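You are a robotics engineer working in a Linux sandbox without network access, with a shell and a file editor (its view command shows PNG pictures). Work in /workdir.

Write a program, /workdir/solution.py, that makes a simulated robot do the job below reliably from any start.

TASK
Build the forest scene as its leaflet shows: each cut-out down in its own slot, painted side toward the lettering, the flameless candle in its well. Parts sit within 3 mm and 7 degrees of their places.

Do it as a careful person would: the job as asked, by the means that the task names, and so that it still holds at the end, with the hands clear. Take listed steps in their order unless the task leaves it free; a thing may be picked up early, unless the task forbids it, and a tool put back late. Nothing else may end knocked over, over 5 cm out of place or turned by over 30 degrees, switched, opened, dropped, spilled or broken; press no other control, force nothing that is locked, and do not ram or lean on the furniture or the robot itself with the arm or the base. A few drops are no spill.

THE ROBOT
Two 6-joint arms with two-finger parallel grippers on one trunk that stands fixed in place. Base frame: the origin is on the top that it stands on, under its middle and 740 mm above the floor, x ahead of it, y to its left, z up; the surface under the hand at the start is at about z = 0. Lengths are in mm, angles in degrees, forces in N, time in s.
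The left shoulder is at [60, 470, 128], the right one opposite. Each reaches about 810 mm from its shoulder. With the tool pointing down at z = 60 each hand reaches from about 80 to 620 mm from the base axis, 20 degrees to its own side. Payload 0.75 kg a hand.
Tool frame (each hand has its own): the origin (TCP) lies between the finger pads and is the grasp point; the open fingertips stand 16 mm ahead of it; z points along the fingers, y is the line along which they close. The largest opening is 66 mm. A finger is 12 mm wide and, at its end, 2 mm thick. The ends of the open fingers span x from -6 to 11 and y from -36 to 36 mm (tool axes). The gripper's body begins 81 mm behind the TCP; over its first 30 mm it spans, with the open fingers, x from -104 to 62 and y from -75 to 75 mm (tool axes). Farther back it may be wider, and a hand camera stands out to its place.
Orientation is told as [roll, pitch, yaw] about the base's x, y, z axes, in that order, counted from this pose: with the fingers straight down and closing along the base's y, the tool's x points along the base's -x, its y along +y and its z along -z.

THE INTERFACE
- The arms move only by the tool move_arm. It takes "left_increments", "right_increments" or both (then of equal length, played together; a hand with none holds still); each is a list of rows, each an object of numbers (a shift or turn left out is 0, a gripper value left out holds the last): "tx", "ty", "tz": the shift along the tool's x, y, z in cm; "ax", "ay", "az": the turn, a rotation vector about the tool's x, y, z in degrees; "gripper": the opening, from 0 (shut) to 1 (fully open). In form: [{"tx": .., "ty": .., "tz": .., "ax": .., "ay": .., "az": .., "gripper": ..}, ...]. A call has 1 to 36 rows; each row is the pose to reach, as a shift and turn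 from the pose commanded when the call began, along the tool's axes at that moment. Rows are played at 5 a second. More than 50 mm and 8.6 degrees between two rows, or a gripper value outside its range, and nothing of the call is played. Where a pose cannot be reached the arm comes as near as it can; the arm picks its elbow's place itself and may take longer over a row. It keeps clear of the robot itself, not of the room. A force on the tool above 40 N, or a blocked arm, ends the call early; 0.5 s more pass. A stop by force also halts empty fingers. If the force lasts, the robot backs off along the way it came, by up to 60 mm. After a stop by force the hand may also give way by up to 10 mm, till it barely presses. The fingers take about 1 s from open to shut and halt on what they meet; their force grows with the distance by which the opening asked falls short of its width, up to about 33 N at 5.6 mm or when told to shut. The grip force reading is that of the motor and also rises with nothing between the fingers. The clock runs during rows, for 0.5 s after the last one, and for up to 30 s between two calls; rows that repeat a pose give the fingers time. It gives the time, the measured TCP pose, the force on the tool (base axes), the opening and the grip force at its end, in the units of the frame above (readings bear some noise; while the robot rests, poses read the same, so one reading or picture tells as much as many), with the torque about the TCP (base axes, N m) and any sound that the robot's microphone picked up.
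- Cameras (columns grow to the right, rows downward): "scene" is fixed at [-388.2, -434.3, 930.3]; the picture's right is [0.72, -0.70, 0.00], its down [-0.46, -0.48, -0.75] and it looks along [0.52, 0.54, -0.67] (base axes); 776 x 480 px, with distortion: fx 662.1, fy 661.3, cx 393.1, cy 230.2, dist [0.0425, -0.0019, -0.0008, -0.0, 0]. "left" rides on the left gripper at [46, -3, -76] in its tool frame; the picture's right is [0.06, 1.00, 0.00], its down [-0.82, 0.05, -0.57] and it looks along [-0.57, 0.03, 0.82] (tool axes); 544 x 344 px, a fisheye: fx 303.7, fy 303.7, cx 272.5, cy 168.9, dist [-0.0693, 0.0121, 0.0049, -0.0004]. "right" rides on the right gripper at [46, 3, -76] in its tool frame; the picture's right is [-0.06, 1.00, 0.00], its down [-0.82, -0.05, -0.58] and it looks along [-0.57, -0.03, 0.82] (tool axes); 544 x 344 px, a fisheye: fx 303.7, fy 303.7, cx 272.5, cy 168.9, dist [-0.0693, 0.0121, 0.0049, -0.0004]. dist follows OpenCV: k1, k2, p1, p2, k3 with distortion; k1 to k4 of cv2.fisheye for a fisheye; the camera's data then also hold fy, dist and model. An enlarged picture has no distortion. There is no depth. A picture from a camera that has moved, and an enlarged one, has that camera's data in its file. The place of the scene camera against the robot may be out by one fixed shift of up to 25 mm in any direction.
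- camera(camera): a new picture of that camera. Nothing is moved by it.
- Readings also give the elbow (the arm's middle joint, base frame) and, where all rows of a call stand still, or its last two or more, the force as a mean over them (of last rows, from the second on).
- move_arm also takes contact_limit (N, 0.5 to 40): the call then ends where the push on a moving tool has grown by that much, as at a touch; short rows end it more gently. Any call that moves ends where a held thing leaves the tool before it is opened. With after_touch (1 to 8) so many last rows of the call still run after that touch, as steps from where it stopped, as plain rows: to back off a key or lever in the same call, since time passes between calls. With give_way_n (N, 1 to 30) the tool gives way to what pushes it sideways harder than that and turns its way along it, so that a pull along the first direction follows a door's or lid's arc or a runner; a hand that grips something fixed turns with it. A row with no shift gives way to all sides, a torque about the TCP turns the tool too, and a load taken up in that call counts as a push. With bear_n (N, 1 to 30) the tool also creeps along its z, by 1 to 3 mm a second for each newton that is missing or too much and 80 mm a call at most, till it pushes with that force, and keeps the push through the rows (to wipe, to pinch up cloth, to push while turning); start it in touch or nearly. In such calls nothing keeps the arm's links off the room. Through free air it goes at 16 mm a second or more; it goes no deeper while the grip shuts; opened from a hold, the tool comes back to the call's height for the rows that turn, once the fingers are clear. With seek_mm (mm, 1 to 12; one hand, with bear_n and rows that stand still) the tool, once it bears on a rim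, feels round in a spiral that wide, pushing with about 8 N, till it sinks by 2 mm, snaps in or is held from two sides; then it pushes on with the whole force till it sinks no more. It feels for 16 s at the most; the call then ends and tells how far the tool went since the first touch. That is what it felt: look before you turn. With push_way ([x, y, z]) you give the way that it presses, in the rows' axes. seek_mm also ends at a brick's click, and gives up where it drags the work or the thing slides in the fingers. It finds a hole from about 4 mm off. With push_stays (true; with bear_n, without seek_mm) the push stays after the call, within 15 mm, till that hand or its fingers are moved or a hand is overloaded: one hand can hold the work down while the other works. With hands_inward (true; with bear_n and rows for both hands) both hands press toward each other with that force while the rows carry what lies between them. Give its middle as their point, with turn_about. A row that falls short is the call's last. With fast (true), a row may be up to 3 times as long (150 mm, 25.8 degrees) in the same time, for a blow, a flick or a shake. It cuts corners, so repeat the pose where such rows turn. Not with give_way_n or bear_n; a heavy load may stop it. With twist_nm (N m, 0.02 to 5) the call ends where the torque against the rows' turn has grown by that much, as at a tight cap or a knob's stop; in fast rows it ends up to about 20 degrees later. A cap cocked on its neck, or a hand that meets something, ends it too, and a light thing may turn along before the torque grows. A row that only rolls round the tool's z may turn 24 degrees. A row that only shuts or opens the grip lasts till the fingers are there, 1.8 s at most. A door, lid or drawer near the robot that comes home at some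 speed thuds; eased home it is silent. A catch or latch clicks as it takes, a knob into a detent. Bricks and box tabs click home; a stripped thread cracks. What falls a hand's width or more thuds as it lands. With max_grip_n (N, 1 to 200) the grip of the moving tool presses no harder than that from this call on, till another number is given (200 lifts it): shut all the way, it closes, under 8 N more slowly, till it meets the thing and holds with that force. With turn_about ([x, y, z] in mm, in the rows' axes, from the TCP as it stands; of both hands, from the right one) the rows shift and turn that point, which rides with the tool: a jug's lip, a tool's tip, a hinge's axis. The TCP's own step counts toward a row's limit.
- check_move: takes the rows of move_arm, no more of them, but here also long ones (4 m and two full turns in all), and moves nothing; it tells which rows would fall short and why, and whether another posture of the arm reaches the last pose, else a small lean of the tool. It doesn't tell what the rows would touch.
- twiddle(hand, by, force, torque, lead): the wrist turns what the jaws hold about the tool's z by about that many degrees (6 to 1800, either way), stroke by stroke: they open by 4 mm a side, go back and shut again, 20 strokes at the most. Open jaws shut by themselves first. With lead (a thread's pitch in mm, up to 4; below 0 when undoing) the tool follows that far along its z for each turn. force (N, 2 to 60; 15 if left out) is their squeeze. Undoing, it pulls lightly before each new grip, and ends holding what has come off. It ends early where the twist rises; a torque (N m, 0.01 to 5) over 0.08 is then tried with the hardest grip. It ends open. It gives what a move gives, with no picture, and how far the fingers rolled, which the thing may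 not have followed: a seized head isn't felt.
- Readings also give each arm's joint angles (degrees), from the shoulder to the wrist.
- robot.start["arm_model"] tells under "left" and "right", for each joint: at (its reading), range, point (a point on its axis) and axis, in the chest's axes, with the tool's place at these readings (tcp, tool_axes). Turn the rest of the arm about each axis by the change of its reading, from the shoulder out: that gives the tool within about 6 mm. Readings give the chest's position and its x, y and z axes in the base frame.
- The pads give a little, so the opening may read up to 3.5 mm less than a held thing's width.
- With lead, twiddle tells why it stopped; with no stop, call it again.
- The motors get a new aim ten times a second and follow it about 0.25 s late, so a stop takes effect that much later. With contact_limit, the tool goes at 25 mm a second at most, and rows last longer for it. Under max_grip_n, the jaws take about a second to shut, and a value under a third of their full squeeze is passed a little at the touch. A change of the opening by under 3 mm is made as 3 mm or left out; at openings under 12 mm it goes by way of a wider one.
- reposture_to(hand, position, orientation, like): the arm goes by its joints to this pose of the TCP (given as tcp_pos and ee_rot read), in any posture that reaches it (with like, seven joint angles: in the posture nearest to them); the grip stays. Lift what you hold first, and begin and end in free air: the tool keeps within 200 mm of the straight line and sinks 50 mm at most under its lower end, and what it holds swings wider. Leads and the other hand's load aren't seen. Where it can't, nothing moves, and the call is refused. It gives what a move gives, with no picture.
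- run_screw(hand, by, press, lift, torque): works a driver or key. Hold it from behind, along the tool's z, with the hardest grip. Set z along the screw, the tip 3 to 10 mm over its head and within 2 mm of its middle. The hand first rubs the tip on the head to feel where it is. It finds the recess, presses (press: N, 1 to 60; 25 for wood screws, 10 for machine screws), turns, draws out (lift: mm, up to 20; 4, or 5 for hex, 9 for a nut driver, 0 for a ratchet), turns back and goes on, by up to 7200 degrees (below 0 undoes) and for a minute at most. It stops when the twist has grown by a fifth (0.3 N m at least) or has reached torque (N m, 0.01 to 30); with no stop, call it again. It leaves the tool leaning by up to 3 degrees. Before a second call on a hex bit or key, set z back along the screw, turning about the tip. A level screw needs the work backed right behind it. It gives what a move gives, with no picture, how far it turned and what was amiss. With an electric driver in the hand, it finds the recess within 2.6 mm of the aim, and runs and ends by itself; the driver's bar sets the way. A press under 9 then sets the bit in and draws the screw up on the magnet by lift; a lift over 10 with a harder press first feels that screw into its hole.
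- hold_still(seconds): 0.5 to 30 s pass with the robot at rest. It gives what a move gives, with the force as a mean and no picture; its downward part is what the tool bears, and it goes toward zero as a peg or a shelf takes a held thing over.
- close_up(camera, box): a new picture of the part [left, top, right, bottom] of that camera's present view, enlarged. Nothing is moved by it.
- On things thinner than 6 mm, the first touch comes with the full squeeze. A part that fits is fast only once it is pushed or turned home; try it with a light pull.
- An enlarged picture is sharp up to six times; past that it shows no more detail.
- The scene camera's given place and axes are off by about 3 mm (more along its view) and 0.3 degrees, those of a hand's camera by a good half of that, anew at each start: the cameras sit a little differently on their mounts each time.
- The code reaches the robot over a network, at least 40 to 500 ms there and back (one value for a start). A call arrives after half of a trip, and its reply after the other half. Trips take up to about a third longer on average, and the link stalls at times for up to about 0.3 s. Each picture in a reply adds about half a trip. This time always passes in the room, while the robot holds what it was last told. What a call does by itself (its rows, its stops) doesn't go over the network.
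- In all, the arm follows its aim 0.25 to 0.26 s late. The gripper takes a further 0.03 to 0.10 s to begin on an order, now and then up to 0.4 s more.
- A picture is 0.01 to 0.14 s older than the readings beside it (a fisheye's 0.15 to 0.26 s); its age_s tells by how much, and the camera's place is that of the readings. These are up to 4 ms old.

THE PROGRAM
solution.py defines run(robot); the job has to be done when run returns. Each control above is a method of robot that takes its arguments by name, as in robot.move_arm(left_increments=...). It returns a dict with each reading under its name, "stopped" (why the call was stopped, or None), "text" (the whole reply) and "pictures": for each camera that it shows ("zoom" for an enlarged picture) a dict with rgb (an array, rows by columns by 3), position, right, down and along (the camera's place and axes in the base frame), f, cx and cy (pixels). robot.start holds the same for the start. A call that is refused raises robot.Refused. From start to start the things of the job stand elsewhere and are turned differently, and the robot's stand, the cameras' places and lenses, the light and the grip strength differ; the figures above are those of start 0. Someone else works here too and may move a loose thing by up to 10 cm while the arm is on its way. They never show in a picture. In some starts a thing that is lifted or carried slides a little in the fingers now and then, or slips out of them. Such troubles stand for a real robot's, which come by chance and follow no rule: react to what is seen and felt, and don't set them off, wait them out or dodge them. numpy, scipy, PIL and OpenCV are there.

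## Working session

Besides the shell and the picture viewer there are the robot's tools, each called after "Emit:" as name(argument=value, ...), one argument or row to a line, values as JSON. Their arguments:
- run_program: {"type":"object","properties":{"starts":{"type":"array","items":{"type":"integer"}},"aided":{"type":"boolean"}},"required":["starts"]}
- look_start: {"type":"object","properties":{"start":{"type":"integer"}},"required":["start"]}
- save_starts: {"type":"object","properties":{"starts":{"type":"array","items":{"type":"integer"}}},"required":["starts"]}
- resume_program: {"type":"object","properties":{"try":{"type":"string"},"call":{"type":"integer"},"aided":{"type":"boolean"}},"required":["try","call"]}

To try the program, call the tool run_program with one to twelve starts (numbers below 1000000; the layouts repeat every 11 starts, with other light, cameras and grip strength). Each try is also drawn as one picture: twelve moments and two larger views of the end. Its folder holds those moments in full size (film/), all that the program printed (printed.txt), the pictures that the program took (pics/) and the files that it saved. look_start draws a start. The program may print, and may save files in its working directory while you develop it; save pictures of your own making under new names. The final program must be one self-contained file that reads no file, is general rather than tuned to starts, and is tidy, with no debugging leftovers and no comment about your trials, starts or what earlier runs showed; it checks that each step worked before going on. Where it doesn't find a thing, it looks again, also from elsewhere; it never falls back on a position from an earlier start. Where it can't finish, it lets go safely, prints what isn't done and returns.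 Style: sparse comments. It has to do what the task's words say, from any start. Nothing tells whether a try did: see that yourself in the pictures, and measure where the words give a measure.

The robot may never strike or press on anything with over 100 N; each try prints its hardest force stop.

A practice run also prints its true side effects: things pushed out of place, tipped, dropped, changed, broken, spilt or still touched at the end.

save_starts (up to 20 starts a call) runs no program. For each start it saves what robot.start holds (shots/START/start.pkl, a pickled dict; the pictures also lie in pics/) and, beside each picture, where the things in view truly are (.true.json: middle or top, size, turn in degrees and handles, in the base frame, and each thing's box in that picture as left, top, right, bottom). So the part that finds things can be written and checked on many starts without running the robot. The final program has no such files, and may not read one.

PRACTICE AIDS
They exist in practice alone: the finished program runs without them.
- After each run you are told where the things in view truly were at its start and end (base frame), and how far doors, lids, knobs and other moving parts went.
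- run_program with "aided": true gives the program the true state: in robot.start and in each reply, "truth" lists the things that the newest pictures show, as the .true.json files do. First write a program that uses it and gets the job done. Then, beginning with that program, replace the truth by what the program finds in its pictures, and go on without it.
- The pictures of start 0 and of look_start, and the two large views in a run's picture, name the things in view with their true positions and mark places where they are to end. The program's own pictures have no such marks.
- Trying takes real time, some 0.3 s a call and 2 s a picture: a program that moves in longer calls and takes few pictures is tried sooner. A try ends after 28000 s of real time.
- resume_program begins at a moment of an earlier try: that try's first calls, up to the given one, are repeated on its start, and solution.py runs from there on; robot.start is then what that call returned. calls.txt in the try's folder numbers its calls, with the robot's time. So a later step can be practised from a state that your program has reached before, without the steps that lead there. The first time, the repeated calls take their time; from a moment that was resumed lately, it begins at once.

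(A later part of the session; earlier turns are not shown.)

```bash
cd /workdir && wc -l src/*.py && cat dev/build.sh && cat dev/build_drop.sh && cat src/e_job.py
```

```text
  274 src/a_geometry.py
  298 src/b_vision.py
  199 src/c_arm.py
   96 src/d_room.py
  587 src/e_job.py
  118 src/z_debug.py
 1572 total
#!/bin/bash
cd /workdir
if [ "$1" = final ]; then cat src/[a-y]_*.py | grep -v '^ *self\.note(' > solution.py; else cat src/*.py > solution.py; fi
python3 -c "import ast;ast.parse(open('solution.py').read())"
#!/bin/bash
# usage: build_drop.sh SALT COUNT [names]
cd /workdir
{ cat src/*.py dev/x_drop.py; echo; echo "SALT = $1"; echo "PLAN = lambda rng: {n: rng.randint(3, 75) for n in rng.sample('${3:-mountain candle forest fir cabin moose bear}'.split(), $2)}"; } > solution.py
python3 -c "import ast;ast.parse(open('solution.py').read())"


# ---------------------------------------------------------------- grasps and ways in

# where the finger pads may go on a cut-out's faces (x, z), the best place first
PADS = {"mountain": [(0, 84), (0, 100)], "forest": [(-21, 68), (-21, 76), (-40, 62)], "fir": [(0, 62), (0, 70), (0, 80)],
        "cabin": [(0, 54), (2, 62)], "moose": [(-8, 43), (0, 46), (7, 47), (12, 48)], "bear": [(4, 37), (-6, 37)]}
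# where they may go on the edges of one that has fallen (x, z, width)
RIMS = {"mountain": [], "forest": [(-1.3, 86, 48)], "fir": [(0, 8, 30), (0, 56, 30)], "cabin": [(0, 31, 54)],
        "moose": [(0, 9, 54), (3, 46, 58)], "bear": [(0, 7, 46), (-2, 35, 56)]}
HALF_TURN = turn("z", 180)


def up(height, T):
    return shift(0, 0, height) @ T


class Grasp:
    """The tool's pose on a part, and the part's width between the pads."""

    def __init__(self, name, T, width, demerit, by_edges=False):
        self.name, self.T, self.width, self.demerit, self.by_edges = name, T, width, demerit, by_edges
        self.by_faces = name != "candle" and not by_edges
        self.upright = T[2, 2] < -0.5

    def opening(self, gap):
        return min(66, self.width + (min(gap, 12) if self.by_edges else gap))

    def leaving(self, part, distance=None):
        """The tool's pose so far on its way off a part; without a distance, where the fingers are clear of it."""
        tool = part @ self.T
        if self.by_edges:
            way = -part[:3, 1] * np.sign(self.T[1, 2])
        else:
            way = unit((0, 0, 1) - tool[:3, 1] * tool[2, 1])
        if distance is None:
            distance = ((apply(part, PARTS[self.name].points(9)) @ way).max() - (apply(tool, finger(20, 1)) @ way).min()
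                        + (35 if self.by_edges else 14))
        return shift(*way * distance) @ tool


def upright_grasps(name):
    off = DOWN @ shift(*-PAD)
    if name == "candle":
        return [Grasp(name, shift(0, 0, CANDLE_TOP - 3.5 + 0.05 * abs(lean)) @ turn("y", lean) @ off,
                      2 * CANDLE_RADIUS, 0.08 * abs(lean)) for lean in range(-48, 49, 8)]
    return [Grasp(name, shift(x, 0, z) @ turn("y", lean) @ turn("z", side) @ off, THICK,
                  0.1 * abs(lean) + k - np.sign(PLACES[name][0]) * (1 if side else -1))
            for k, (x, z) in enumerate(PADS[name]) for lean in range(-36, 37, 9) for side in (0, 180)]


def edge_grasps(name):
    """The fingertips reach down to the far face. Leaning toward the top, the camera looks along the cut-out."""
    pad, grasps = Prism([(-1.5, 16.3), (8.8, 16.3), (14, 0), (-4, 0)], 1, 0, 0).points(0.5), []
    for face in (-1, 1):
        for pitch, side in [(37, 1), (43, 1), (49, 1)] + [(pitch, side) for pitch in (70, 90, 110) for side in (-1, 1)]:
            T = turn("x", -face * pitch) @ turn("z", face * side * 90) @ DOWN
            T = shift(0, -face * ((apply(T, pad)[:, 1] * face).min() + THICK / 2), 0) @ T
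            T = up(-np.mean([p[2] for p in apply(T, pad) if abs(p[1]) < THICK / 2]), T)
            grasps += [Grasp(name, shift(x, 0, z) @ T, width, 10 + 4 * k + 0.03 * abs(pitch - 90), True)
                       for k, (x, z, width) in enumerate(RIMS[name])]
    return grasps


def spins(name):
    """The turns that leave a part looking the same."""
    return turns(0, 360 if name == "candle" else 1, 15)


class Entry:
    """A way into a seat, as poses of the part in the seat's mouth.

    A cut-out dips one corner of its tab into the slot, slides up to that end and only then is set upright,
    so that it need not be placed exactly along the slot. The tip is the frame of that corner.
    """

    def __init__(self, name, side, spin, slack):
        half = side * HALF_TAB.get(name, 0)
        tilt = side * np.degrees(np.arcsin(min(0.23, 5 / max(abs(half), 1))))
        self.tip = inv(spin) @ shift(half, 0, 0) @ turn("y", -tilt)
        self.above = shift(half - side * (slack + 0.5), 0, 0) @ inv(self.tip)
        self.at_end = shift(half + side * slack, 0, -5) @ inv(self.tip)
        self.upright = shift(side * (slack - 0.5), 0, -6) @ spin
        self.poses = [up(h, self.above) for h in (100, 60, 30, 14, 3, -5)] + [self.at_end, self.upright, up(-14, spin)]


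def entries(name, slack=3.0):
    if name == "candle":
        return [Entry(name, 0, spin, 0) for spin in spins(name)]
    return [Entry(name, side, np.eye(4), slack) for side in (-1, 1)]


def about_pad(hold, loose):
    """A prior for a held part that may shift by so much at the pads and turn by so much about them."""
    A = np.eye(6)
    A[:3, 3:] = np.radians(np.cross(np.eye(3), apply(inv(hold), PAD))).T
    return A.T @ np.diag(np.array(loose, float) ** -2) @ A


# ---------------------------------------------------------------- the job

AREA, AREA_SIZE = shift(210, 150, 0), (250, 480)
SWEEP = [shift(x, y, 0) for x, y in ((200, 170), (290, -20), (290, 380), (340, 170), (130, 330), (150, -60), (250, -200))]
SIDES = (0, 50, -50, 120, -120)
NEAR_BOX = [187, 0, 357, 170]
STATION = shift(280, 170, 290)
WATCH = shift(250, -400, 420) @ turn("z", 88) @ turn("y", -20) @ DOWN @ shift(-46, 0, 77)
TRIES, MOST_TROUBLES, LEAST_ROOM = 8, 20, -6


class Job:
    def __init__(self, robot):
        self.robot, self.arm, self.watcher = robot, Arm(robot, "left"), Arm(robot, "right")
        self.base = Board("base", BASE, BASE_TOP, PLACES, TAB_DEPTH)
        self.racks = [Board("rack", model, RACK_TOP, rack, RACK_TOP - RACK_FLOOR, True)
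                      for model, rack in zip(RACK_BOARDS, RACKS)]
        self.loose, self.last_seen, self.done, self.leaning = {}, {}, set(), set()
        self.held = self.grasp = self.hold = None
        self.scene_shift = np.eye(4)

    # ---- moving

    def boards(self):
        return [board for board in (self.base, *self.racks) if board.T is not None]

    def standing(self, *without):
        places = {part: board.T @ T for board in self.boards() for part, T in board.holds.items()} | self.loose
        return [solid for part, T in places.items() if part not in without for solid in PARTS[part].at(T)]

    def slabs(self):
        return [solid for board in self.boards() for solid in board.model.at(board.T)]

    def carried(self, opening=0):
        points = gripper(max(self.arm.width, opening))
        return np.vstack([points, apply(self.hold, PARTS[self.held].points(5))]) if self.held else points

    def check(self, went):
        if self.held and self.arm.width < 0.45 * self.grasp.width:
            name, self.held = self.held, None
            self.last_seen[name] = self.arm.T
            raise Trouble("the %s has slipped out of the fingers" % name)
        if not went:
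            raise Trouble("the arm was stopped on its way")

    def move(self, T, opening=None, step=12.0, free=True):
        self.check(self.arm.go(T, opening, step, free=free))

    def travel(self, T, opening=None):
        arm = self.arm
        if not arm.bend(T):
            raise Trouble("a place is out of reach")
        path = route(arm, arm.goal, arm.joints(T), self.carried(opening or 0), FIXTURES + self.slabs() + self.standing())
        self.check(arm.follow(path, opening, rest=3))

    def view_from_above(self, place, distance=320, swing=0, slant=21):
        """A picture with that place at a slant to the fingers, in the part of the view that they leave free."""
        P, slant = place[:3, 3], np.radians(13 if self.held else slant)
        for lean in range(0, 50, 8):
            T = shift(*P) @ turn("z", self.arm.azimuth(P)) @ turn("y", -lean) @ turn("z", np.clip(swing, -150, 150))
            T = T @ DOWN @ shift(np.sin(slant) * distance - 46, 0, 77 - np.cos(slant) * distance)
            T = up(max(0, SAFE_HEIGHT - apply(T, self.carried())[:, 2].min()), T)
            if self.arm.bend(T) > 45:
                break
        self.travel(T, None if self.held else 66)
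        return self.arm.look()

    def withdraw(self):
        """Straight up, out of whatever the hand is in."""
        arm = self.arm
        arm.goal = arm.q
        if not self.held:
            arm.grip(min(66, arm.width + 6))
        height = arm.T[2, 3] + SAFE_HEIGHT - apply(arm.T, self.carried())[:, 2].min()
        self.check(arm.follow(climb(arm, arm.q, height)))
        arm.reposture(up(5, arm.T))

    # ---- finding

    def scene(self):
        return View(self.robot.camera(camera="scene")["pictures"]["scene"], self.scene_shift)

    def in_hand(self, view):
        return PARTS[self.held].at(view.tool @ self.hold) if self.held else []

    def in_front(self, board, view):
        return self.in_hand(view) + self.standing(*board.holds)

    def is_other(self, board, fit, view):
        """Whether another board explains what was seen as well or better."""
        for other in (self.base, *self.racks):
            if other is not board and other.T is not None and norm((other.T - fit.T)[:2, 3]) < 90:
                return True
        return any(polish(rack.filled(), fit.T, [view], (), (20, 3), BOARD_JOLTS).merit() > fit.merit()
                   for rack in self.racks if board in self.racks and rack is not board)

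    def find_board(self, board, guess, **how):
        """Looks at the guess and then all over the table; gives an enlarged view and the board's pose in it."""
        for place in [guess] + SWEEP:
            for _ in range(2):
                view = self.view_from_above(place, **how)
                blockers = self.in_front(board, view)
                fit = spot_board(view, board, place, 160, blockers)
                if fit.merit() < 0.5:
                    break
                if norm((fit.T - place)[:2, 3]) < 70:
                    close = self.arm.look(view.box(fit.T[:3, 3], 125))
                    fit = polish(board.filled(), fit.T, [close], blockers, (20, 3), BOARD_JOLTS)
                    self.note("board", board.name, fit.merit())
                    if fit.merit() > 0.62 and not self.is_other(board, fit, close):
                        return close, fit.T
                    break
                place = fit.T
        raise Trouble("the %s is not found" % board.name)

    def survey(self):
        """Finds the boards, and from how they look from several places the joints' zero errors."""
        scene, sightings = self.scene(), []
        rough = {board: spot_board(scene, board, AREA, AREA_SIZE) for board in (self.base, *self.racks)}
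        for board, swing in ((self.racks[1], 0), (self.base, -35), (self.base, 35), (self.racks[0], 0)):
            guess = board.T if board.T is not None else rough[board].T if rough[board].merit() > 0.62 else SWEEP[0]
            view, T = self.find_board(board, guess, swing=swing)
            if board.T is not None and norm((T - board.T)[:2, 3]) > 15:
                sightings = [sighting for sighting in sightings if sighting[0] is not board]
            sightings.append((board, self.arm.read, inv(view.tool) @ T))
            board.T = level(T, board.top)
            self.calibrate(sightings)
        clearest = max(rough, key=lambda board: rough[board].merit())
        self.scene_shift = shift(*(clearest.T - rough[clearest].T)[:3, 3].clip(-40, 40))

    def calibrate(self, sightings):
        boards = self.boards()

        def places(x):
            return {b: b.T @ shift(*v[:2], 0) @ turn("z", v[2]) for b, v in zip(boards, x[6:].reshape(-1, 3))}

        def misfit(x):
            T = places(x)
            off = [untwist(inv(T[b]) @ self.arm.tool(read + x[:6]) @ seen) for b, read, seen in sightings]
            return np.r_[(np.array(off) / (2, 2, 2, 0.5, 0.5, 0.4)).ravel(), x[:6] / (0.1, 1, 1, 3, 3, 3)]

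        x = least_squares(misfit, np.r_[self.arm.offset, np.zeros(3 * len(boards))], loss="cauchy", f_scale=2).x
        for board, T in places(x).items():
            board.T = T
        self.arm.goal = self.arm.goal + x[:6] - self.arm.offset
        self.arm.offset = x[:6]

    def spot(self, view, name, around, reach):
        """A loose part's pose near a place, or None."""
        if name != "candle":
            return spot_fallen(view, name, around, reach, self.standing(name))
        fits = [(spot_candle(view, shift(*around[:2, 3], z), reach), z) for z in (0, RACK_TOP, BASE_TOP)]
        return max((fit for fit, z in fits if fit and abs(self.ground(fit.T) - z) < 8), key=Fit.merit, default=None)

    def ground(self, T):
        """The height of what a candle at that place stands on."""
        for board in self.boards():
            P = apply(inv(board.T), T[:3, 3])[:2]
            if board.model.solids[0][0].flat_distance(P) < 0:
                return board.top - board.depth * (board is self.base and norm(P - PLACES["candle"]) < 8)
        return 0

    def find(self, name):
        """Looks from several sides where a part was last, then all over the table."""
        if name not in self.last_seen:
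            guess = spot_candle(self.scene(), AREA, AREA_SIZE)
            self.last_seen[name] = guess.T if guess else AREA
        for place, swing in [(self.last_seen[name], swing) for swing in SIDES] + [(place, 0) for place in SWEEP]:
            place = shift(*place[:2, 3], 0)
            view = self.view_from_above(place, 290, swing, 21 + 16 * bool(swing))
            fit = self.spot(view, name, place, 150)
            self.note("spot", name, fit and fit.merit())
            if fit and name != "candle":
                middle = fit.T @ shift(0, 0, MIDDLE[name])
                fit = self.spot(self.arm.look(view.box(middle[:3, 3], MIDDLE[name] + 70)), name, middle, 25)
                self.note("spot close", name, fit and fit.merit(), fit and untwist(fit.T))
            if fit and (name == "candle" or fit.merit() > 0.7):
                self.loose[name] = shift(*fit.T[:2, 3], self.ground(fit.T)) if name == "candle" else fit.T
                return
        raise Trouble("the %s is not found" % name)

    def sight(self, board, views, T, loose):
        """A board's pose as it is seen from here."""
        blockers = self.in_front(board, views[0])
        if board is self.base:
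            fit = Fit(BASE, T, views, blockers + board.standing(T), loose)
        else:
            fit = Fit(board.filled(), T, views, blockers, loose, (3, 1.5, 0.7, 0.4, 0.25))
        if fit.share < (0.62 if board is self.base else 0.5) and fit.length > 30:
            raise Trouble("the %s is not where it was" % board.name)
        return fit.T

    # ---- choosing

    def room(self, name, poses, opening):
        """Merit of the tool's poses, from the room that they leave."""
        bend = min(self.arm.bend(T) for T in poses)
        if not bend:
            return -np.inf
        gap = clearances(poses, gripper(opening), FIXTURES + self.standing(name), 12).min()
        floor = clearances(poses, gripper(opening), self.slabs(), 3).min()
        return gap * 0.6 + 2 * min(gap - 3, 0) + 3 * min(floor - 1, 0) + 0.15 * min(bend - 50, 0)

    def room_at(self, grasp, place):
        """Merit of taking a part from that place, or of leaving it there."""
        poses = [grasp.leaving(place, distance) for distance in (5 if grasp.by_edges else -4, 20, None)]
        return self.room(grasp.name, poses, grasp.opening(18))

    def best_entry(self, grasp, board, seat):
        mouth, rated = up(board.depth, board.T @ seat), []
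        for entry in entries(grasp.name):
            poses = [mouth @ T @ grasp.T for T in entry.poses] + [grasp.leaving(mouth @ entry.poses[-1])]
            rated.append((self.room(grasp.name, poses, grasp.opening(5)) - 0.02 * tilt_of(poses[0] @ DOWN), entry))
        return max(rated, key=lambda option: option[0])

    def seat_for(self, grasp, final=True):
        """Merit, board and seat for a part held so: its place, else a rack's slot from which it can be grasped anew."""
        name = grasp.name
        spare = {other: HALF_TAB[other] - HALF_TAB.get(name, np.inf) for other in OUTLINES}
        seats = [(rack, seat @ shift(x, 0, 0) @ way) for rack in self.racks for other, seat in rack.seats.items()
                 if spare[other] >= 0 for x in {-spare[other], spare[other]} for way in (np.eye(4), HALF_TURN)]
        for board, seat in [(self.base, self.base.seats[name])] * final + seats if grasp.upright else []:
            if clearances([board.T @ seat], PARTS[name].points(6), self.standing(name))[0] > 1:
                merit = self.best_entry(grasp, board, seat)[0]
                if merit > LEAST_ROOM:
                    return merit - 15 * (board is not self.base), board, seat
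        return -35, None, None

    def choose(self, name, source):
        """The grasp with the most room, both where the part is and where it goes."""
        options, fallen = [], name != "candle" and tilt_of(source) > 30
        for grasp in upright_grasps(name) + (edge_grasps(name) if fallen else []):
            here, spin = max(((self.room_at(grasp, source @ S), S) for S in spins(name)), key=lambda option: option[0])
            if here > LEAST_ROOM:
                options.append((here + self.seat_for(grasp)[0] - grasp.demerit, grasp, spin))
        if not options:
            raise Trouble("there is no room to grasp the " + name)
        return max(options, key=lambda option: option[0])[1:]

    def free_place(self):
        """A pose on the bare table for the held part; one held by its edges lies so that a better grasp can follow."""
        name, grasp = self.held, self.grasp
        face = -np.sign(grasp.T[1, 2])
        rest = shift(0, 0, THICK / 2) @ turn("x", 90 * face) @ shift(0, 0, -MIDDLE[name]) if grasp.by_edges else np.eye(4)
        sequels = [g for g in edge_grasps(name) if g.T[1, 2] * face < 0 and self.seat_for(g)[1]] if grasp.by_edges else []
        places = [shift(x, y, 0) @ spin @ rest for x in range(130, 401, 30) for y in range(-20, 461, 30)
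                  for spin in turns(0, 360, 30)]
        gaps = clearances([up(12, T) for T in places], PARTS[name].points(12), FIXTURES + self.slabs() + self.standing())
        merit, place = max(((self.room_at(grasp, T) + max((self.room_at(g, T) for g in sequels), default=0)
                             - 0.01 * norm(T[:2, 3] - MIDFIELD), T) for T, gap in zip(places, gaps) if gap > 11),
                           key=lambda option: option[0], default=(-np.inf, None))
        if merit < 2 * LEAST_ROOM:
            raise Trouble("there is no free place for the " + name)
        return place

    # ---- picking

    def holder(self, name):
        return next((board for board in self.boards() if name in board.holds), None)

    def pinch(self, name):
        """Closes the fingers on a part."""
        arm, board = self.arm, self.holder(name)
        source = self.last_seen[name] = board.T @ board.holds[name] if board else self.loose[name]
        grasp, spin = self.choose(name, source)
        source = source @ spin

        def measure(loose):
            view = arm.look()
            if board:
                place = board.holds[name] @ spin
                return self.sight(board, [view], source @ inv(place), loose) @ place
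            loose = (4, 4, 2, 0.5, 0.5, 0.1) if name == "candle" else (loose[0], 5 * loose[1])
            fit = Fit(PARTS[name], source, [view], self.standing(name), loose, (5, 3, 1.5, 0.7, 0.3))
            self.note("measure", name, fit.share, untwist(inv(source) @ fit.T))
            if fit.share < 0.6:
                del self.loose[name]
                raise Trouble("the %s is not where it was" % name)
            return fit.T

        self.travel(grasp.leaving(source), grasp.opening(26))
        source = measure((4, 0.6))
        self.move(grasp.leaving(source, 12 if grasp.by_edges else 8), grasp.opening(18))
        source = measure((1.2, 0.2))
        self.move(source @ grasp.T, step=4 if grasp.by_edges else 12, free=not grasp.by_edges)
        if not grasp.by_edges:
            arm.settle(source @ grasp.T, within=(1.2, 0.9, 2, 0.6, 1, 0.6))
        arm.grip(0)
        del (board.holds if board else self.loose)[name]
        self.note("pinched", arm.width, untwist(inv(source @ grasp.T) @ arm.T))
        if abs(arm.width - grasp.width + 1) > max(2.5, 0.2 * grasp.width):
            raise Trouble("the grip on the %s failed" % name)
        self.held, self.grasp, self.hold = name, grasp, inv(grasp.T)
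        arm.goal = arm.q

    def take(self, name):
        self.pinch(name)
        self.move(up(32, self.arm.T), step=6)

    def release(self):
        arm, grasp = self.arm, self.grasp
        arm.grip(grasp.opening(6))
        self.held, arm.goal = None, arm.q
        self.move(grasp.leaving(arm.T @ inv(grasp.T)), step=8)

    def gauge(self):
        """Shows a cut-out's bare side to the other hand's camera, which sees how it sits in the fingers."""
        name, side = self.held, 1 if self.hold[1, 1] > 0 else -1
        self.travel(STATION @ turn("z", 90 + 90 * side) @ DOWN)
        whole, T = self.watcher.look(), self.arm.T @ self.hold
        for reach in (70, 10):
            view = self.watcher.look(whole.box(apply(T, (0, 0, MIDDLE[name] + 15)), MIDDLE[name] + 30 + reach))
            part = spot_plate(view, name, T, reach)
            T = part.T
        tool = spot_finger(view, side, T @ inv(self.hold))
        self.note("gauge seen", part.share, tool.share, untwist(inv(self.hold) @ inv(tool.T) @ T))
        if min(part.share, tool.share) < 0.6:
            raise Trouble("the %s is not seen in the fingers" % name)
        self.hold = inv(tool.T) @ T
        self.grasp.T = inv(self.hold)

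    def check_hold(self, views):
        """Corrects the hold from the hand's own camera, which sees a cut-out held by its faces only edge-on."""
        grasp, hold = self.grasp, inv(self.grasp.T)
        if grasp.by_faces:
            views, loose, spreads = views[1:], (0.02, 0.5, 0.02, 0.4, 0.02, 0.6), (1.5, 0.7, 0.4, 0.25)
        else:
            loose, spreads = (2, 2, 2, 8, 3, 3) if grasp.by_edges else (3, 0.5, 4, 0.4, 3, 0.6), (3, 1.5, 0.7, 0.4, 0.25)
        fit = Fit(PARTS[self.held], views[0].tool @ hold, views, (), about_pad(hold, loose), spreads)
        self.hold = inv(views[0].tool) @ fit.T
        self.note("hold", fit.share, untwist(grasp.T @ self.hold))

    # ---- placing

    def approach(self, board, seat):
        """Makes sure from above where the board is; gives its pose as seen, and the way in."""
        for _ in range(3):
            merit, entry = self.best_entry(self.grasp, board, seat)
            if merit < LEAST_ROOM - 2:
                raise Trouble("there is no room to set the %s in" % self.held)
            swing = self.arm.joints(board.T @ seat @ entry.above @ self.grasp.T)[5]
            before, (_, seen) = board.T, self.find_board(board, board.T, swing=swing, distance=300)
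            board.T = level(seen, board.top)
            if norm(untwist(inv(before) @ board.T)) < 10:
                return seen, entry
        raise Trouble("the %s does not stay in place" % board.name)

    def put(self, board, seat):
        arm, name, cutout = self.arm, self.held, self.held != "candle"
        seen, entry = self.approach(board, seat)

        def mouth():
            return seen @ up(board.depth, seat)

        def tool(T):
            return mouth() @ T @ inv(self.hold)

        def off(T):
            return untwist(inv(mouth() @ T @ entry.tip) @ arm.T @ self.hold @ entry.tip)

        def look(loose=(1.5, 1.5, 1, 0.25, 0.25, 0.6)):
            views = [arm.look(), arm.look(NEAR_BOX)]
            self.check_hold(views)
            return self.sight(board, views, seen, loose)

        def push(T, step):
            """Moves in touch with the board; tells by how much the part stays too high."""
            self.move(tool(T), step=step, free=False)
            self.note("push", off(T))
            return off(T)[2]

        self.travel(tool(up(22, entry.above)))
        seen = look((3, 0.5))
        self.note("at 18", off(entry.above))
        self.move(tool(up(4, entry.above)), step=4)
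        for _ in range(2):
            arm.settle(mouth() @ up(2.5, entry.above) @ entry.tip, self.hold @ entry.tip,
                       (1 if cutout else 0.5, 0.35, 1.2, 1, 1, 0.35 if cutout else 2), 5)
            seen = look()
            self.note("seen", off(entry.above))
            if (np.abs(off(entry.above)[[0, 1, 5]]) < ((1.5, 0.5, 0.5) if cutout else (0.7, 0.6, 9))).all():
                break
        asides = [(0, 0), (0, 2.5), (0, -2.5)] + [(2.5, 0), (-2.5, 0)] * (not cutout)
        if not any(push(shift(x, y, -5) @ entry.above, 1.5) < 2.5 for x, y in asides):
            raise Trouble("the %s does not find its seat" % name)
        if cutout:
            push(entry.at_end, 2)
            if push(entry.upright, 4) > 4:
                raise Trouble("the %s does not go in" % name)
        seen = look()
        push(up(0 if cutout else 1, entry.poses[-1]), 2)
        self.note("home seen", off(entry.poses[-1]))
        board.holds[name] = seat
        self.release()

    def set_down(self):
        place = self.free_place()
        self.travel(up(25, place) @ self.grasp.T)
        self.move(up(-2, place) @ self.grasp.T, step=3, free=False)
        self.loose[self.held] = place
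        self.release()

    def review(self):
        """Looks at the scene from the front, and notes which parts sit in their places."""
        base = self.base
        front = (yaw_of(base.T) + 90 - self.arm.azimuth(base.T[:3, 3]) + 180) % 360 - 180
        view, T = self.find_board(base, base.T, distance=280, swing=front, slant=30)
        base.T, self.done, self.leaning = level(T, BASE_TOP), set(), set()
        for name in filter(self.seated, ORDER):
            seat = self.last_seen[name] = T @ base.seats[name]
            close = self.arm.look(self.arm.whole.box(apply(seat, (0, 0, MIDDLE[name])), MIDDLE[name] + 40))
            fit = spot_seated(close, name, seat, BASE.at(T) + base.standing(T, name))
            off = untwist(inv(seat @ shift(0, 0, MIDDLE[name])) @ fit.T @ shift(0, 0, MIDDLE[name]))
            self.note("review seen", name, fit.merit(), off)
            if fit.merit() < 0.45:
                del base.holds[name]
            elif abs(off[2]) > 4 or abs(off[4]) > 3.5:
                base.holds[name] = inv(T) @ fit.T
            else:
                (self.done if name == "candle" or abs(off[1]) < 2 else self.leaning).add(name)

    # ---- the whole

    def seated(self, name):
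        return self.base.holds.get(name) is self.base.seats[name]

    def build(self, name):
        """Takes a part as near to its place as one grasp can, and looks at the result."""
        if name in self.leaning:
            self.leaning.remove(name)
            self.pinch(name)  # the fingers set it upright in its slot
            self.base.holds[name] = self.base.seats[name]
            self.release()
        elif not self.seated(name):
            if not self.held:
                if not self.holder(name) and name not in self.loose:
                    self.find(name)
                self.take(name)
            if self.grasp.by_faces:
                self.gauge()
            _, board, seat = self.seat_for(self.grasp)
            self.put(board, seat) if board else self.set_down()
        if self.seated(name):
            self.review()

    def prepare(self):
        self.watcher.reposture(WATCH)
        self.arm.reposture(up(20, self.arm.T))
        self.arm.align()
        self.survey()

    def give_up(self):
        """Lets go of the held part in a rack, or else on the table."""
        _, rack, seat = self.seat_for(self.grasp, final=False)
        if rack:
            self.attempt(self.put, rack, seat)
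        for _ in range(2):
            if self.held:
                self.attempt(self.set_down)

    def attempt(self, step, *args):
        """Whether a step worked; if not, the hand is drawn back."""
        for action, given in ((step, args), (self.withdraw, ())):
            try:
                action(*given)
                return action is step
            except (Trouble, self.robot.Refused, ValueError, cv2.error) as trouble:
                print("Trouble:", trouble)
                self.note("TROUBLE", trouble)
        return False

    def work(self):
        ready = self.attempt(self.prepare) or self.attempt(self.prepare)
        tries, troubles = dict.fromkeys(ORDER, TRIES if ready else 0), 0
        while troubles < MOST_TROUBLES and (waiting := [name for name in ORDER if tries[name] and name not in self.done]):
            name = self.held or waiting[0]
            tries[name] -= 1
            troubles += not self.attempt(self.build, name)
            if self.held and (not tries[name] or troubles == MOST_TROUBLES):
                self.give_up()
                if self.held:
                    break
        missing = [name for name in ORDER if name not in self.done]
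        print("Not done: " + ", ".join(missing) if missing else "The forest scene is built.")


def run(robot):
    Job(robot).work()
```

```bash
cd /workdir && cat src/a_geometry.py && cat src/d_room.py
```

```text
"""Builds the forest scene: six cut-outs into their slots and the candle into its well.

Units are mm and degrees. Poses are 4x4 matrices in the robot's base frame.
"""
import cv2
import numpy as np
from scipy.optimize import least_squares
from scipy.spatial.transform import Rotation

inv, norm = np.linalg.inv, np.linalg.norm


class Trouble(Exception):
    """A step did not work."""


# ---------------------------------------------------------------- poses

def pose(R, p=(0, 0, 0)):
    T = np.eye(4)
    T[:3, :3], T[:3, 3] = R, p
    return T


def shift(x, y, z):
    return pose(np.eye(3), (x, y, z))


def turn(axis, degrees):
    c, s = np.cos(np.radians(degrees)), np.sin(np.radians(degrees))
    i, j = {"x": (1, 2), "y": (2, 0), "z": (0, 1)}[axis]
    T = np.eye(4)
    T[i, i], T[i, j], T[j, i], T[j, j] = c, -s, s, c
    return T


def twist(v):
    return pose(Rotation.from_rotvec(v[3:], degrees=True).as_matrix(), v[:3])


def untwist(T):
    return np.r_[T[:3, 3], Rotation.from_matrix(T[:3, :3]).as_rotvec(degrees=True)]


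def apply(T, P):
    return np.asarray(P, float) @ T[:3, :3].T + T[:3, 3]


def unit(v):
    return v / (norm(v, axis=-1, keepdims=True) + 1e-12)


def yaw_of(T):
    return np.degrees(np.arctan2(T[1, 0], T[0, 0]))


def tilt_of(T):
    return np.degrees(np.arccos(np.clip(T[2, 2], -1, 1)))


def level(T, z):
    return shift(T[0, 3], T[1, 3], z) @ turn("z", yaw_of(T))


def between(A, B, t):
    return A @ twist(untwist(inv(A) @ B) * t)


# ---------------------------------------------------------------- shapes

class Prism:
    """A polygon drawn out from low to high along one axis."""

    def __init__(self, outline, axis, low, high):
        self.outline = np.array(outline, float)
        self.axis, self.low, self.high = axis, low, high
        self.plane = [k for k in range(3) if k != axis]
        self.box = np.array([self.lift(self.outline.min(0), low), self.lift(self.outline.max(0), high)])
        self.origin = self.outline.min(0) - 20
        w, h = ((self.outline.max(0) + 20 - self.origin) * 4).astype(int)
        mask = np.zeros((h + 1, w + 1), np.uint8)
        cv2.fillPoly(mask, [np.round((self.outline - self.origin) * 4).astype(np.int32)], 1)
        self.field = (cv2.distanceTransform(1 - mask, cv2.DIST_L2, 5) - cv2.distanceTransform(mask, cv2.DIST_L2, 5)) / 4

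    def lift(self, flat, height):
        return np.insert(np.asarray(flat, float), self.axis, height, axis=-1)

    def flat_distance(self, flat):
        u = (flat - self.origin) * 4
        c = np.clip(u, 0, np.array(self.field.shape[::-1]) - 1)
        k = np.round(c).astype(int)
        return self.field[k[..., 1], k[..., 0]] + norm(u - c, axis=-1) / 4

    def distance(self, P):
        a = self.flat_distance(P[..., self.plane])
        b = np.maximum(self.low - P[..., self.axis], P[..., self.axis] - self.high)
        return np.hypot(np.maximum(a, 0), np.maximum(b, 0)) + np.minimum(np.maximum(a, b), 0)

    def hides(self, eye, P, margin):
        ray = eye - P + 1e-9
        a, b = (self.box[0] - margin - P) / ray, (self.box[1] + margin - P) / ray
        near, far = np.minimum(a, b).max(1).clip(0, 1), np.maximum(a, b).min(1).clip(0, 1)
        hit = far > near
        t = near[hit, None] + (far - near)[hit, None] * np.linspace(0.01, 0.99, 32)
        hit[hit] = (self.distance(P[hit, None] + ray[hit, None] * t[..., None]) < margin).any(1)
        return hit

    def points(self, step):
        """Points all over its surface."""
        rim = np.vstack([spaced(a, b, step) for a, b in sides(self.outline)] + [self.outline])
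        lo, hi = self.outline.min(0), self.outline.max(0)
        grid = np.mgrid[lo[0]:hi[0]:2 * step, lo[1]:hi[1]:2 * step].reshape(2, -1).T
        grid = grid[self.flat_distance(grid) < 0]
        heights = np.linspace(self.low, self.high, int((self.high - self.low) / (2 * step)) + 2)
        return np.vstack([self.lift(rim, h) for h in heights] + [self.lift(grid, h) for h in (self.low, self.high)])


def sides(outline):
    outline = np.asarray(outline, float)
    return list(zip(outline, np.roll(outline, -1, 0)))


def spaced(a, b, step):
    n = max(1, round(norm(b - a) / step))
    return a + (b - a) * ((np.arange(n) + 0.5) / n)[:, None]


def rectangle(x, y, half_x, half_y):
    return [(x - half_x, y - half_y), (x + half_x, y - half_y), (x + half_x, y + half_y), (x - half_x, y + half_y)]


def circle(x, y, radius, corners=24, phase=0.0):
    a = (np.arange(corners) + phase) * 2 * np.pi / corners
    return np.c_[x + radius * np.cos(a), y + radius * np.sin(a)]


class Edges:
    """Points on a thing's edges, with the normals of the faces that meet there and the side that is darker."""

    def __init__(self, rows=()):
        self.rows = list(rows)

    def add(self, a, b, faces, step=2.0, weight=1.0, dark=(0, 0, 0)):
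        a, b = np.asarray(a, float), np.asarray(b, float)
        points = spaced(a, b, step)
        for p in points:
            self.rows.append(np.r_[p, unit(b - a), faces[0], faces[1], dark, weight * norm(b - a) / len(points)])
        return self

    def table(self, T=np.eye(4)):
        table = np.array(self.rows)
        table[:, 3:15] = (table[:, 3:15].reshape(-1, 4, 3) @ T[:3, :3].T).reshape(-1, 12)
        table[:, :3] = apply(T, table[:, :3])
        return table


class Model:
    """A rigid thing: its edges, and the solids (prism, pose) that it is made of."""

    def __init__(self, edges, solids):
        self.edges, self.solids = edges, solids

    def points(self, step):
        return np.vstack([apply(T, prism.points(step)) for prism, T in self.solids])

    def at(self, T):
        return [(prism, T @ S) for prism, S in self.solids]

    def plus(self, other, T):
        return Model(np.vstack([self.edges, Edges(other.edges).table(T)]), self.solids + other.at(T))


def outward(a, b):
    return unit(np.array([b[1] - a[1], a[0] - b[0]]))


def plate(outline):
    """A cut-out: x to the right as seen from the painted side, y into it, z up from the foot of its tab."""
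    prism, edges = Prism(outline, 1, -THICK / 2, THICK / 2), Edges()
    rim = sides(outline)
    for (a, b), (_, c) in zip(rim, rim[1:] + rim[:1]):
        n, m = prism.lift(outward(a, b), 0), prism.lift(outward(b, c), 0)
        for y, weight in ((-THICK / 2 - 0.15, 0.4), (THICK / 2, 1)):  # the paint blurs the front edge
            edges.add(prism.lift(a, y), prism.lift(b, y), (n, (0, np.sign(y), 0)), weight=weight)
        if n @ m < 0.95:
            edges.add(prism.lift(b, -2.2), prism.lift(b, 2.2), (n, m), step=1.1, weight=2)
    return Model(edges.table(), [(prism, np.eye(4))])


def board(half_x, half_y, height, holes, hole_weight=1.0):
    """A block with chamfered holes; its frame lies in the middle of its top."""
    outline, up, edges = rectangle(0, 0, half_x, half_y), np.array([0, 0, 1.0]), Edges()
    for a, b in sides(outline):
        edges.add(np.r_[a, 0], np.r_[b, 0], (up, up), step=2.5)
    for hole in holes:
        for a, b in sides(hole):
            n = np.r_[outward(a, b), 0]
            slope = unit(up - n)
            edges.add(np.r_[a, -CHAMFER], np.r_[b, -CHAMFER], (slope, slope), weight=hole_weight, dark=-n)
            edges.add(np.r_[a, 0] + CHAMFER * n, np.r_[b, 0] + CHAMFER * n, (up, up), 4, 0.3 * hole_weight)
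    return Model(edges.table(), [(Prism(outline, 2, -height, -CHAMFER - 0.3), np.eye(4))])


# ---------------------------------------------------------------- the kit

THICK, TAB_DEPTH, CHAMFER = 6.0, 12.0, 1.0
BASE_TOP, RACK_TOP, RACK_FLOOR = 30.0, 16.0, 6.0
CANDLE_RADIUS, CANDLE_TOP = 19.0, 26.0
FIR_HALF = [(15, 0), (15, 18), (4, 18), (4, 24), (25, 22), (10, 41), (20, 39), (8, 57.5), (15, 56), (5.5, 74),
            (10.5, 73), (4, 91), (6, 89.5)]
OUTLINES = {
    "mountain": [(-60, 0), (60, 0), (60, 14), (72, 14), (72, 86), (58, 110), (48, 102), (26, 142), (6, 114), (-4, 120),
                 (-16, 108), (-38, 130), (-56, 102), (-72, 90), (-72, 14), (-60, 14)],
    "forest": [(-45, 0), (45, 0), (45, 14), (54, 14), (54, 44), (46.3, 44), (43.2, 50), (47, 48), (39, 74), (31, 48),
               (34.8, 50), (31.9, 44), (29.4, 44), (23.2, 60.9), (27, 59), (19, 96), (11, 59), (14.8, 60.9), (8.6, 44),
               (7.6, 44), (3.1, 53.9), (7, 51.9), (-1, 82), (-9, 51.9), (-5.1, 53.9), (-9.7, 44), (-16.7, 64.6),
               (-13, 62.7), (-21, 104), (-29, 62.7), (-25.2, 64.6), (-31.6, 46), (-35.7, 56.5), (-32, 54.6), (-40, 88),
               (-48, 54.6), (-44.3, 56.5), (-49.5, 44), (-54, 44), (-54, 14), (-45, 14)],
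    "fir": FIR_HALF + [(0, 106)] + [(-x, z) for x, z in FIR_HALF[::-1]],
    "cabin": [(-30, 0), (30, 0), (30, 18), (27, 18), (27, 44.3), (33, 44), (20, 58), (20, 71), (12, 71), (12, 66.5),
              (0, 78), (-33, 44), (-27, 44.3), (-27, 18), (-30, 18)],
    "moose": [(-27, 0), (27, 0), (27, 18), (10, 18), (11, 36), (16, 43), (19, 38), (21, 44), (29, 41), (32, 45),
              (24, 54), (28, 58), (31, 67), (26, 63), (24, 69), (20, 63), (16, 69), (14, 63), (9, 66), (11, 58),
              (14.5, 55), (4, 57), (-6, 53), (-21, 53), (-26, 47), (-24, 28), (-25, 18), (-27, 18)],
    "bear": [(-23, 0), (23, 0), (23, 14), (24, 14), (24, 26), (26, 35), (22, 44), (10, 48), (-3, 46), (-9, 48),
             (-16, 44), (-18, 47.5), (-21, 47.5), (-22, 42), (-30, 35), (-28, 31), (-17, 30), (-15, 24), (-16, 18),
             (-23, 18)],
}
ORDER = ["mountain", "candle", "forest", "fir", "cabin", "moose", "bear"]
PLACES = {"mountain": (0, 54), "candle": (58, 18), "forest": (-32, 18), "fir": (-62, -18), "cabin": (52, -18),
          "moose": (-35, -54), "bear": (45, -54)}
RACKS = [{"mountain": (0, 85), "cabin": (-15, 0), "bear": (30, -85)},
         {"forest": (0, 85), "fir": (-30, 0), "moose": (20, -85)}]
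HALF_TAB = {name: max(x for x, z in outline if z == 0) for name, outline in OUTLINES.items()}
MIDDLE = {"candle": 23, **{name: max(z for x, z in outline) / 2 for name, outline in OUTLINES.items()}}


def slot(name, x, y, play=0.6):
    return rectangle(x, y, HALF_TAB[name] + play, THICK / 2 + 0.35)


def candle():
    """Its frame lies in the middle of its foot."""
    outline, edges = circle(0, 0, CANDLE_RADIUS - 0.1), Edges()
    for a, b in sides(outline):
        n = np.r_[outward(a, b), 0]
        edges.add(np.r_[a, CANDLE_TOP - 0.4], np.r_[b, CANDLE_TOP - 0.4], ((0, 0, 1), n), dark=n)
        edges.add(np.r_[a, 0], np.r_[b, 0], ((0, 0, -1), n), weight=0.4)
    flame = Prism(circle(0, 0, 4.5, 8), 2, CANDLE_TOP, CANDLE_TOP + 20)
    return Model(edges.table(), [(Prism(outline, 2, 0, CANDLE_TOP), np.eye(4)), (flame, np.eye(4))])


PARTS = {"candle": candle(), **{name: plate(outline) for name, outline in OUTLINES.items()}}
BASE = board(95, 70, BASE_TOP, [slot(name, *PLACES[name]) for name in OUTLINES]
             + [circle(*PLACES["candle"], 20.1, 16, 0.5)])
RACK_BOARDS = [board(72, 105, RACK_TOP, [slot(name, *xy, 2) for name, xy in rack.items()], 0.5) for rack in RACKS]


class Board:
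    """The base or a rack: where it stands, its seats, and the parts on it with their poses."""

    def __init__(self, name, model, top, places, depth, full=False):
        self.name, self.model, self.top, self.depth, self.T = name, model, top, depth, None
        self.seats = {part: shift(*xy, -depth) for part, xy in places.items()}
        self.holds = dict(self.seats) if full else {}

    def filled(self):
        model = self.model
        for part, T in self.holds.items():
            model = model.plus(PARTS[part], T)
        return model

    def standing(self, T, without=None):
        return [solid for part, S in self.holds.items() if part != without for solid in PARTS[part].at(T @ S)]


# ---------------------------------------------------------------- keeping clear

# a finger's cross-sections: z, from x, to x, thickness
FINGER = np.array([(16, -2, 9.5, 2.5), (0, -7, 12, 10), (-20, -15, 17, 21), (-44, -26, 27, 27.5), (-74, -26, 29, 27.5)])
PAD = np.array([3.5, 0, 8])
BODY = np.vstack([Prism(rectangle((x0 + x1) / 2, 0, (x1 - x0) / 2, y), 2, z0, z1).points(step)
                  for x0, x1, y, z0, z1, step in [(-37, 34, 77, -100, -76, 5), (34, 63, 11, -93, -72, 2.5),
                                                  (-113, -38, 22, -139, -97, 6), (-35, 35, 35, -235, -135, 12)]])
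SAFE_HEIGHT, MIDFIELD = 185, (260, 230)
# the arms' feet, the camera pole and the row of leaflets
FIXTURES = [(Prism(circle(0, 0, 105, 12), 2, -20, 25), shift(60, y, 0)) for y in (-470, 470)]
FIXTURES += [(Prism(circle(0, 0, 70, 12), 2, 0, 170), shift(60, y, 0)) for y in (-470, 470)]
FIXTURES += [(Prism(circle(0, 0, 45, 12), 2, 0, 95), np.eye(4)),
             (Prism(circle(0, 0, 26, 12), 2, 0, 700), shift(0, 0, 70) @ turn("y", -18)),
             (Prism([(430, -20), (550, 275), (620, 275), (620, -20)], 1, -900, 900), np.eye(4))]


def finger(opening, side):
    points = []
    for z in (16, 12, 8, 4, 0, -5, -10, -15, -20, -26, -32, -38, -44, -54, -64):
        x0, x1, thick = (np.interp(-z, -FINGER[:, 0], FINGER[:, k]) for k in (1, 2, 3))
        points += [(x, side * (opening / 2 + y), z) for x in np.linspace(x0, x1, int((x1 - x0) / 6) + 2)
                   for y in (0, thick / 2, thick)]
    return np.array(points)


def gripper(opening):
    return np.vstack([finger(opening, -1), finger(opening, 1), BODY])


def clearances(poses, points, solids, most=40.0):
    """For each pose, how far its points stay from the table and the solids."""
    poses = np.asarray(poses)
    P = points @ poses[:, :3, :3].transpose(0, 2, 1) + poses[:, None, :3, 3]
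    gap = np.minimum(P[..., 2], most)
    low, high = P.min(1), P.max(1)
    for prism, T in solids:
        corners = apply(T, np.stack(np.meshgrid(*prism.box.T), -1).reshape(-1, 3))
        a, b = corners.min(0) - most, corners.max(0) + most
        for k in np.flatnonzero(((high > a) & (low < b)).all(1)):
            near = ((P[k] > a) & (P[k] < b)).all(1)
            gap[k, near] = np.minimum(gap[k, near], prism.distance(apply(inv(T), P[k, near])))
    return gap.min(1)


def raised(arm, q, height):
    """The posture with the tool at that height at least, drawn in toward the shoulder where it has to be."""
    T = arm.tool(q)
    T[2, 3] = max(T[2, 3], height)
    inward = unit(np.r_[arm.shoulder[:2] - T[:2, 3], 0])
    for pull in range(0, 200, 4):
        if arm.joints(shift(*pull * inward) @ T)[2] > min(q[2] - 1, 42):
            break
    return np.clip(arm.joints(shift(*pull * inward) @ T), *LIMITS)


def swing(arm, a, b, step=30.0):
    """Postures from a to b, with a soft start and stop."""
    v = [untwist(inv(arm.tool(a + (b - a) * t)) @ arm.tool(a + (b - a) * (t + 0.25))) for t in np.arange(4) / 4]
    n = int(1.3 * 4 * max(max(norm(u[:3]), 5 * norm(u[3:])) for u in v) / step) + 1
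    t = np.arange(1, n + 1) / n
    return list(a + (b - a) * (t - 0.05 * np.sin(2 * np.pi * t))[:, None]) if np.abs(b - a).max() > 0.2 else []


def climb(arm, q, height):
    """Postures from q straight up to that height."""
    z = arm.tool(q)[2, 3]
    if height < z + 1:
        return [q]
    return [q] + [raised(arm, q, h) for h in np.linspace(z, height, int((height - z) / 18) + 2)[1:]]


def route(arm, a, b, points, solids):
    """Postures that take the tool's points from a to b: up, over everything and down."""
    safe = SAFE_HEIGHT - min((points @ arm.tool(q)[2, :3]).min() for q in (a, b))
    best, best_gap = None, 6
    for height in safe + np.array([0, 35, -35, 70, -70, -105]):
        rising, sinking = climb(arm, a, height), climb(arm, b, height)
        drawn_in = [T for leg in (rising, sinking) for T in map(arm.tool, leg) if norm((T - arm.tool(leg[0]))[:2, 3]) > 3]
        most = clearances(drawn_in, points, solids).min() + 8 if drawn_in else np.inf
        ends = rising[-1], sinking[-1]
        first, inner, last = (np.r_[arm.joints(shift(*MIDFIELD, height) @ pose(arm.tool(q)[:3, :3]))[:3], q[3:]]
                              for q in (ends[0], np.mean(ends, 0), ends[1]))
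        for detour in ([], [inner], [first, last]):
            stops = [ends[0], *detour, ends[1]]
            across = rising[-1:] + [q for p, r in zip(stops, stops[1:]) for q in swing(arm, p, r)]
            gap = min(most, clearances([arm.tool(q) for q in across], points, solids).min())
            if gap > best_gap + 1:
                best, best_gap = rising[1:-1] + across + sinking[::-1], gap
            if gap >= 20:
                return best
    if best is None:
        raise Trouble("there is no free way for the hand")
    return best
```

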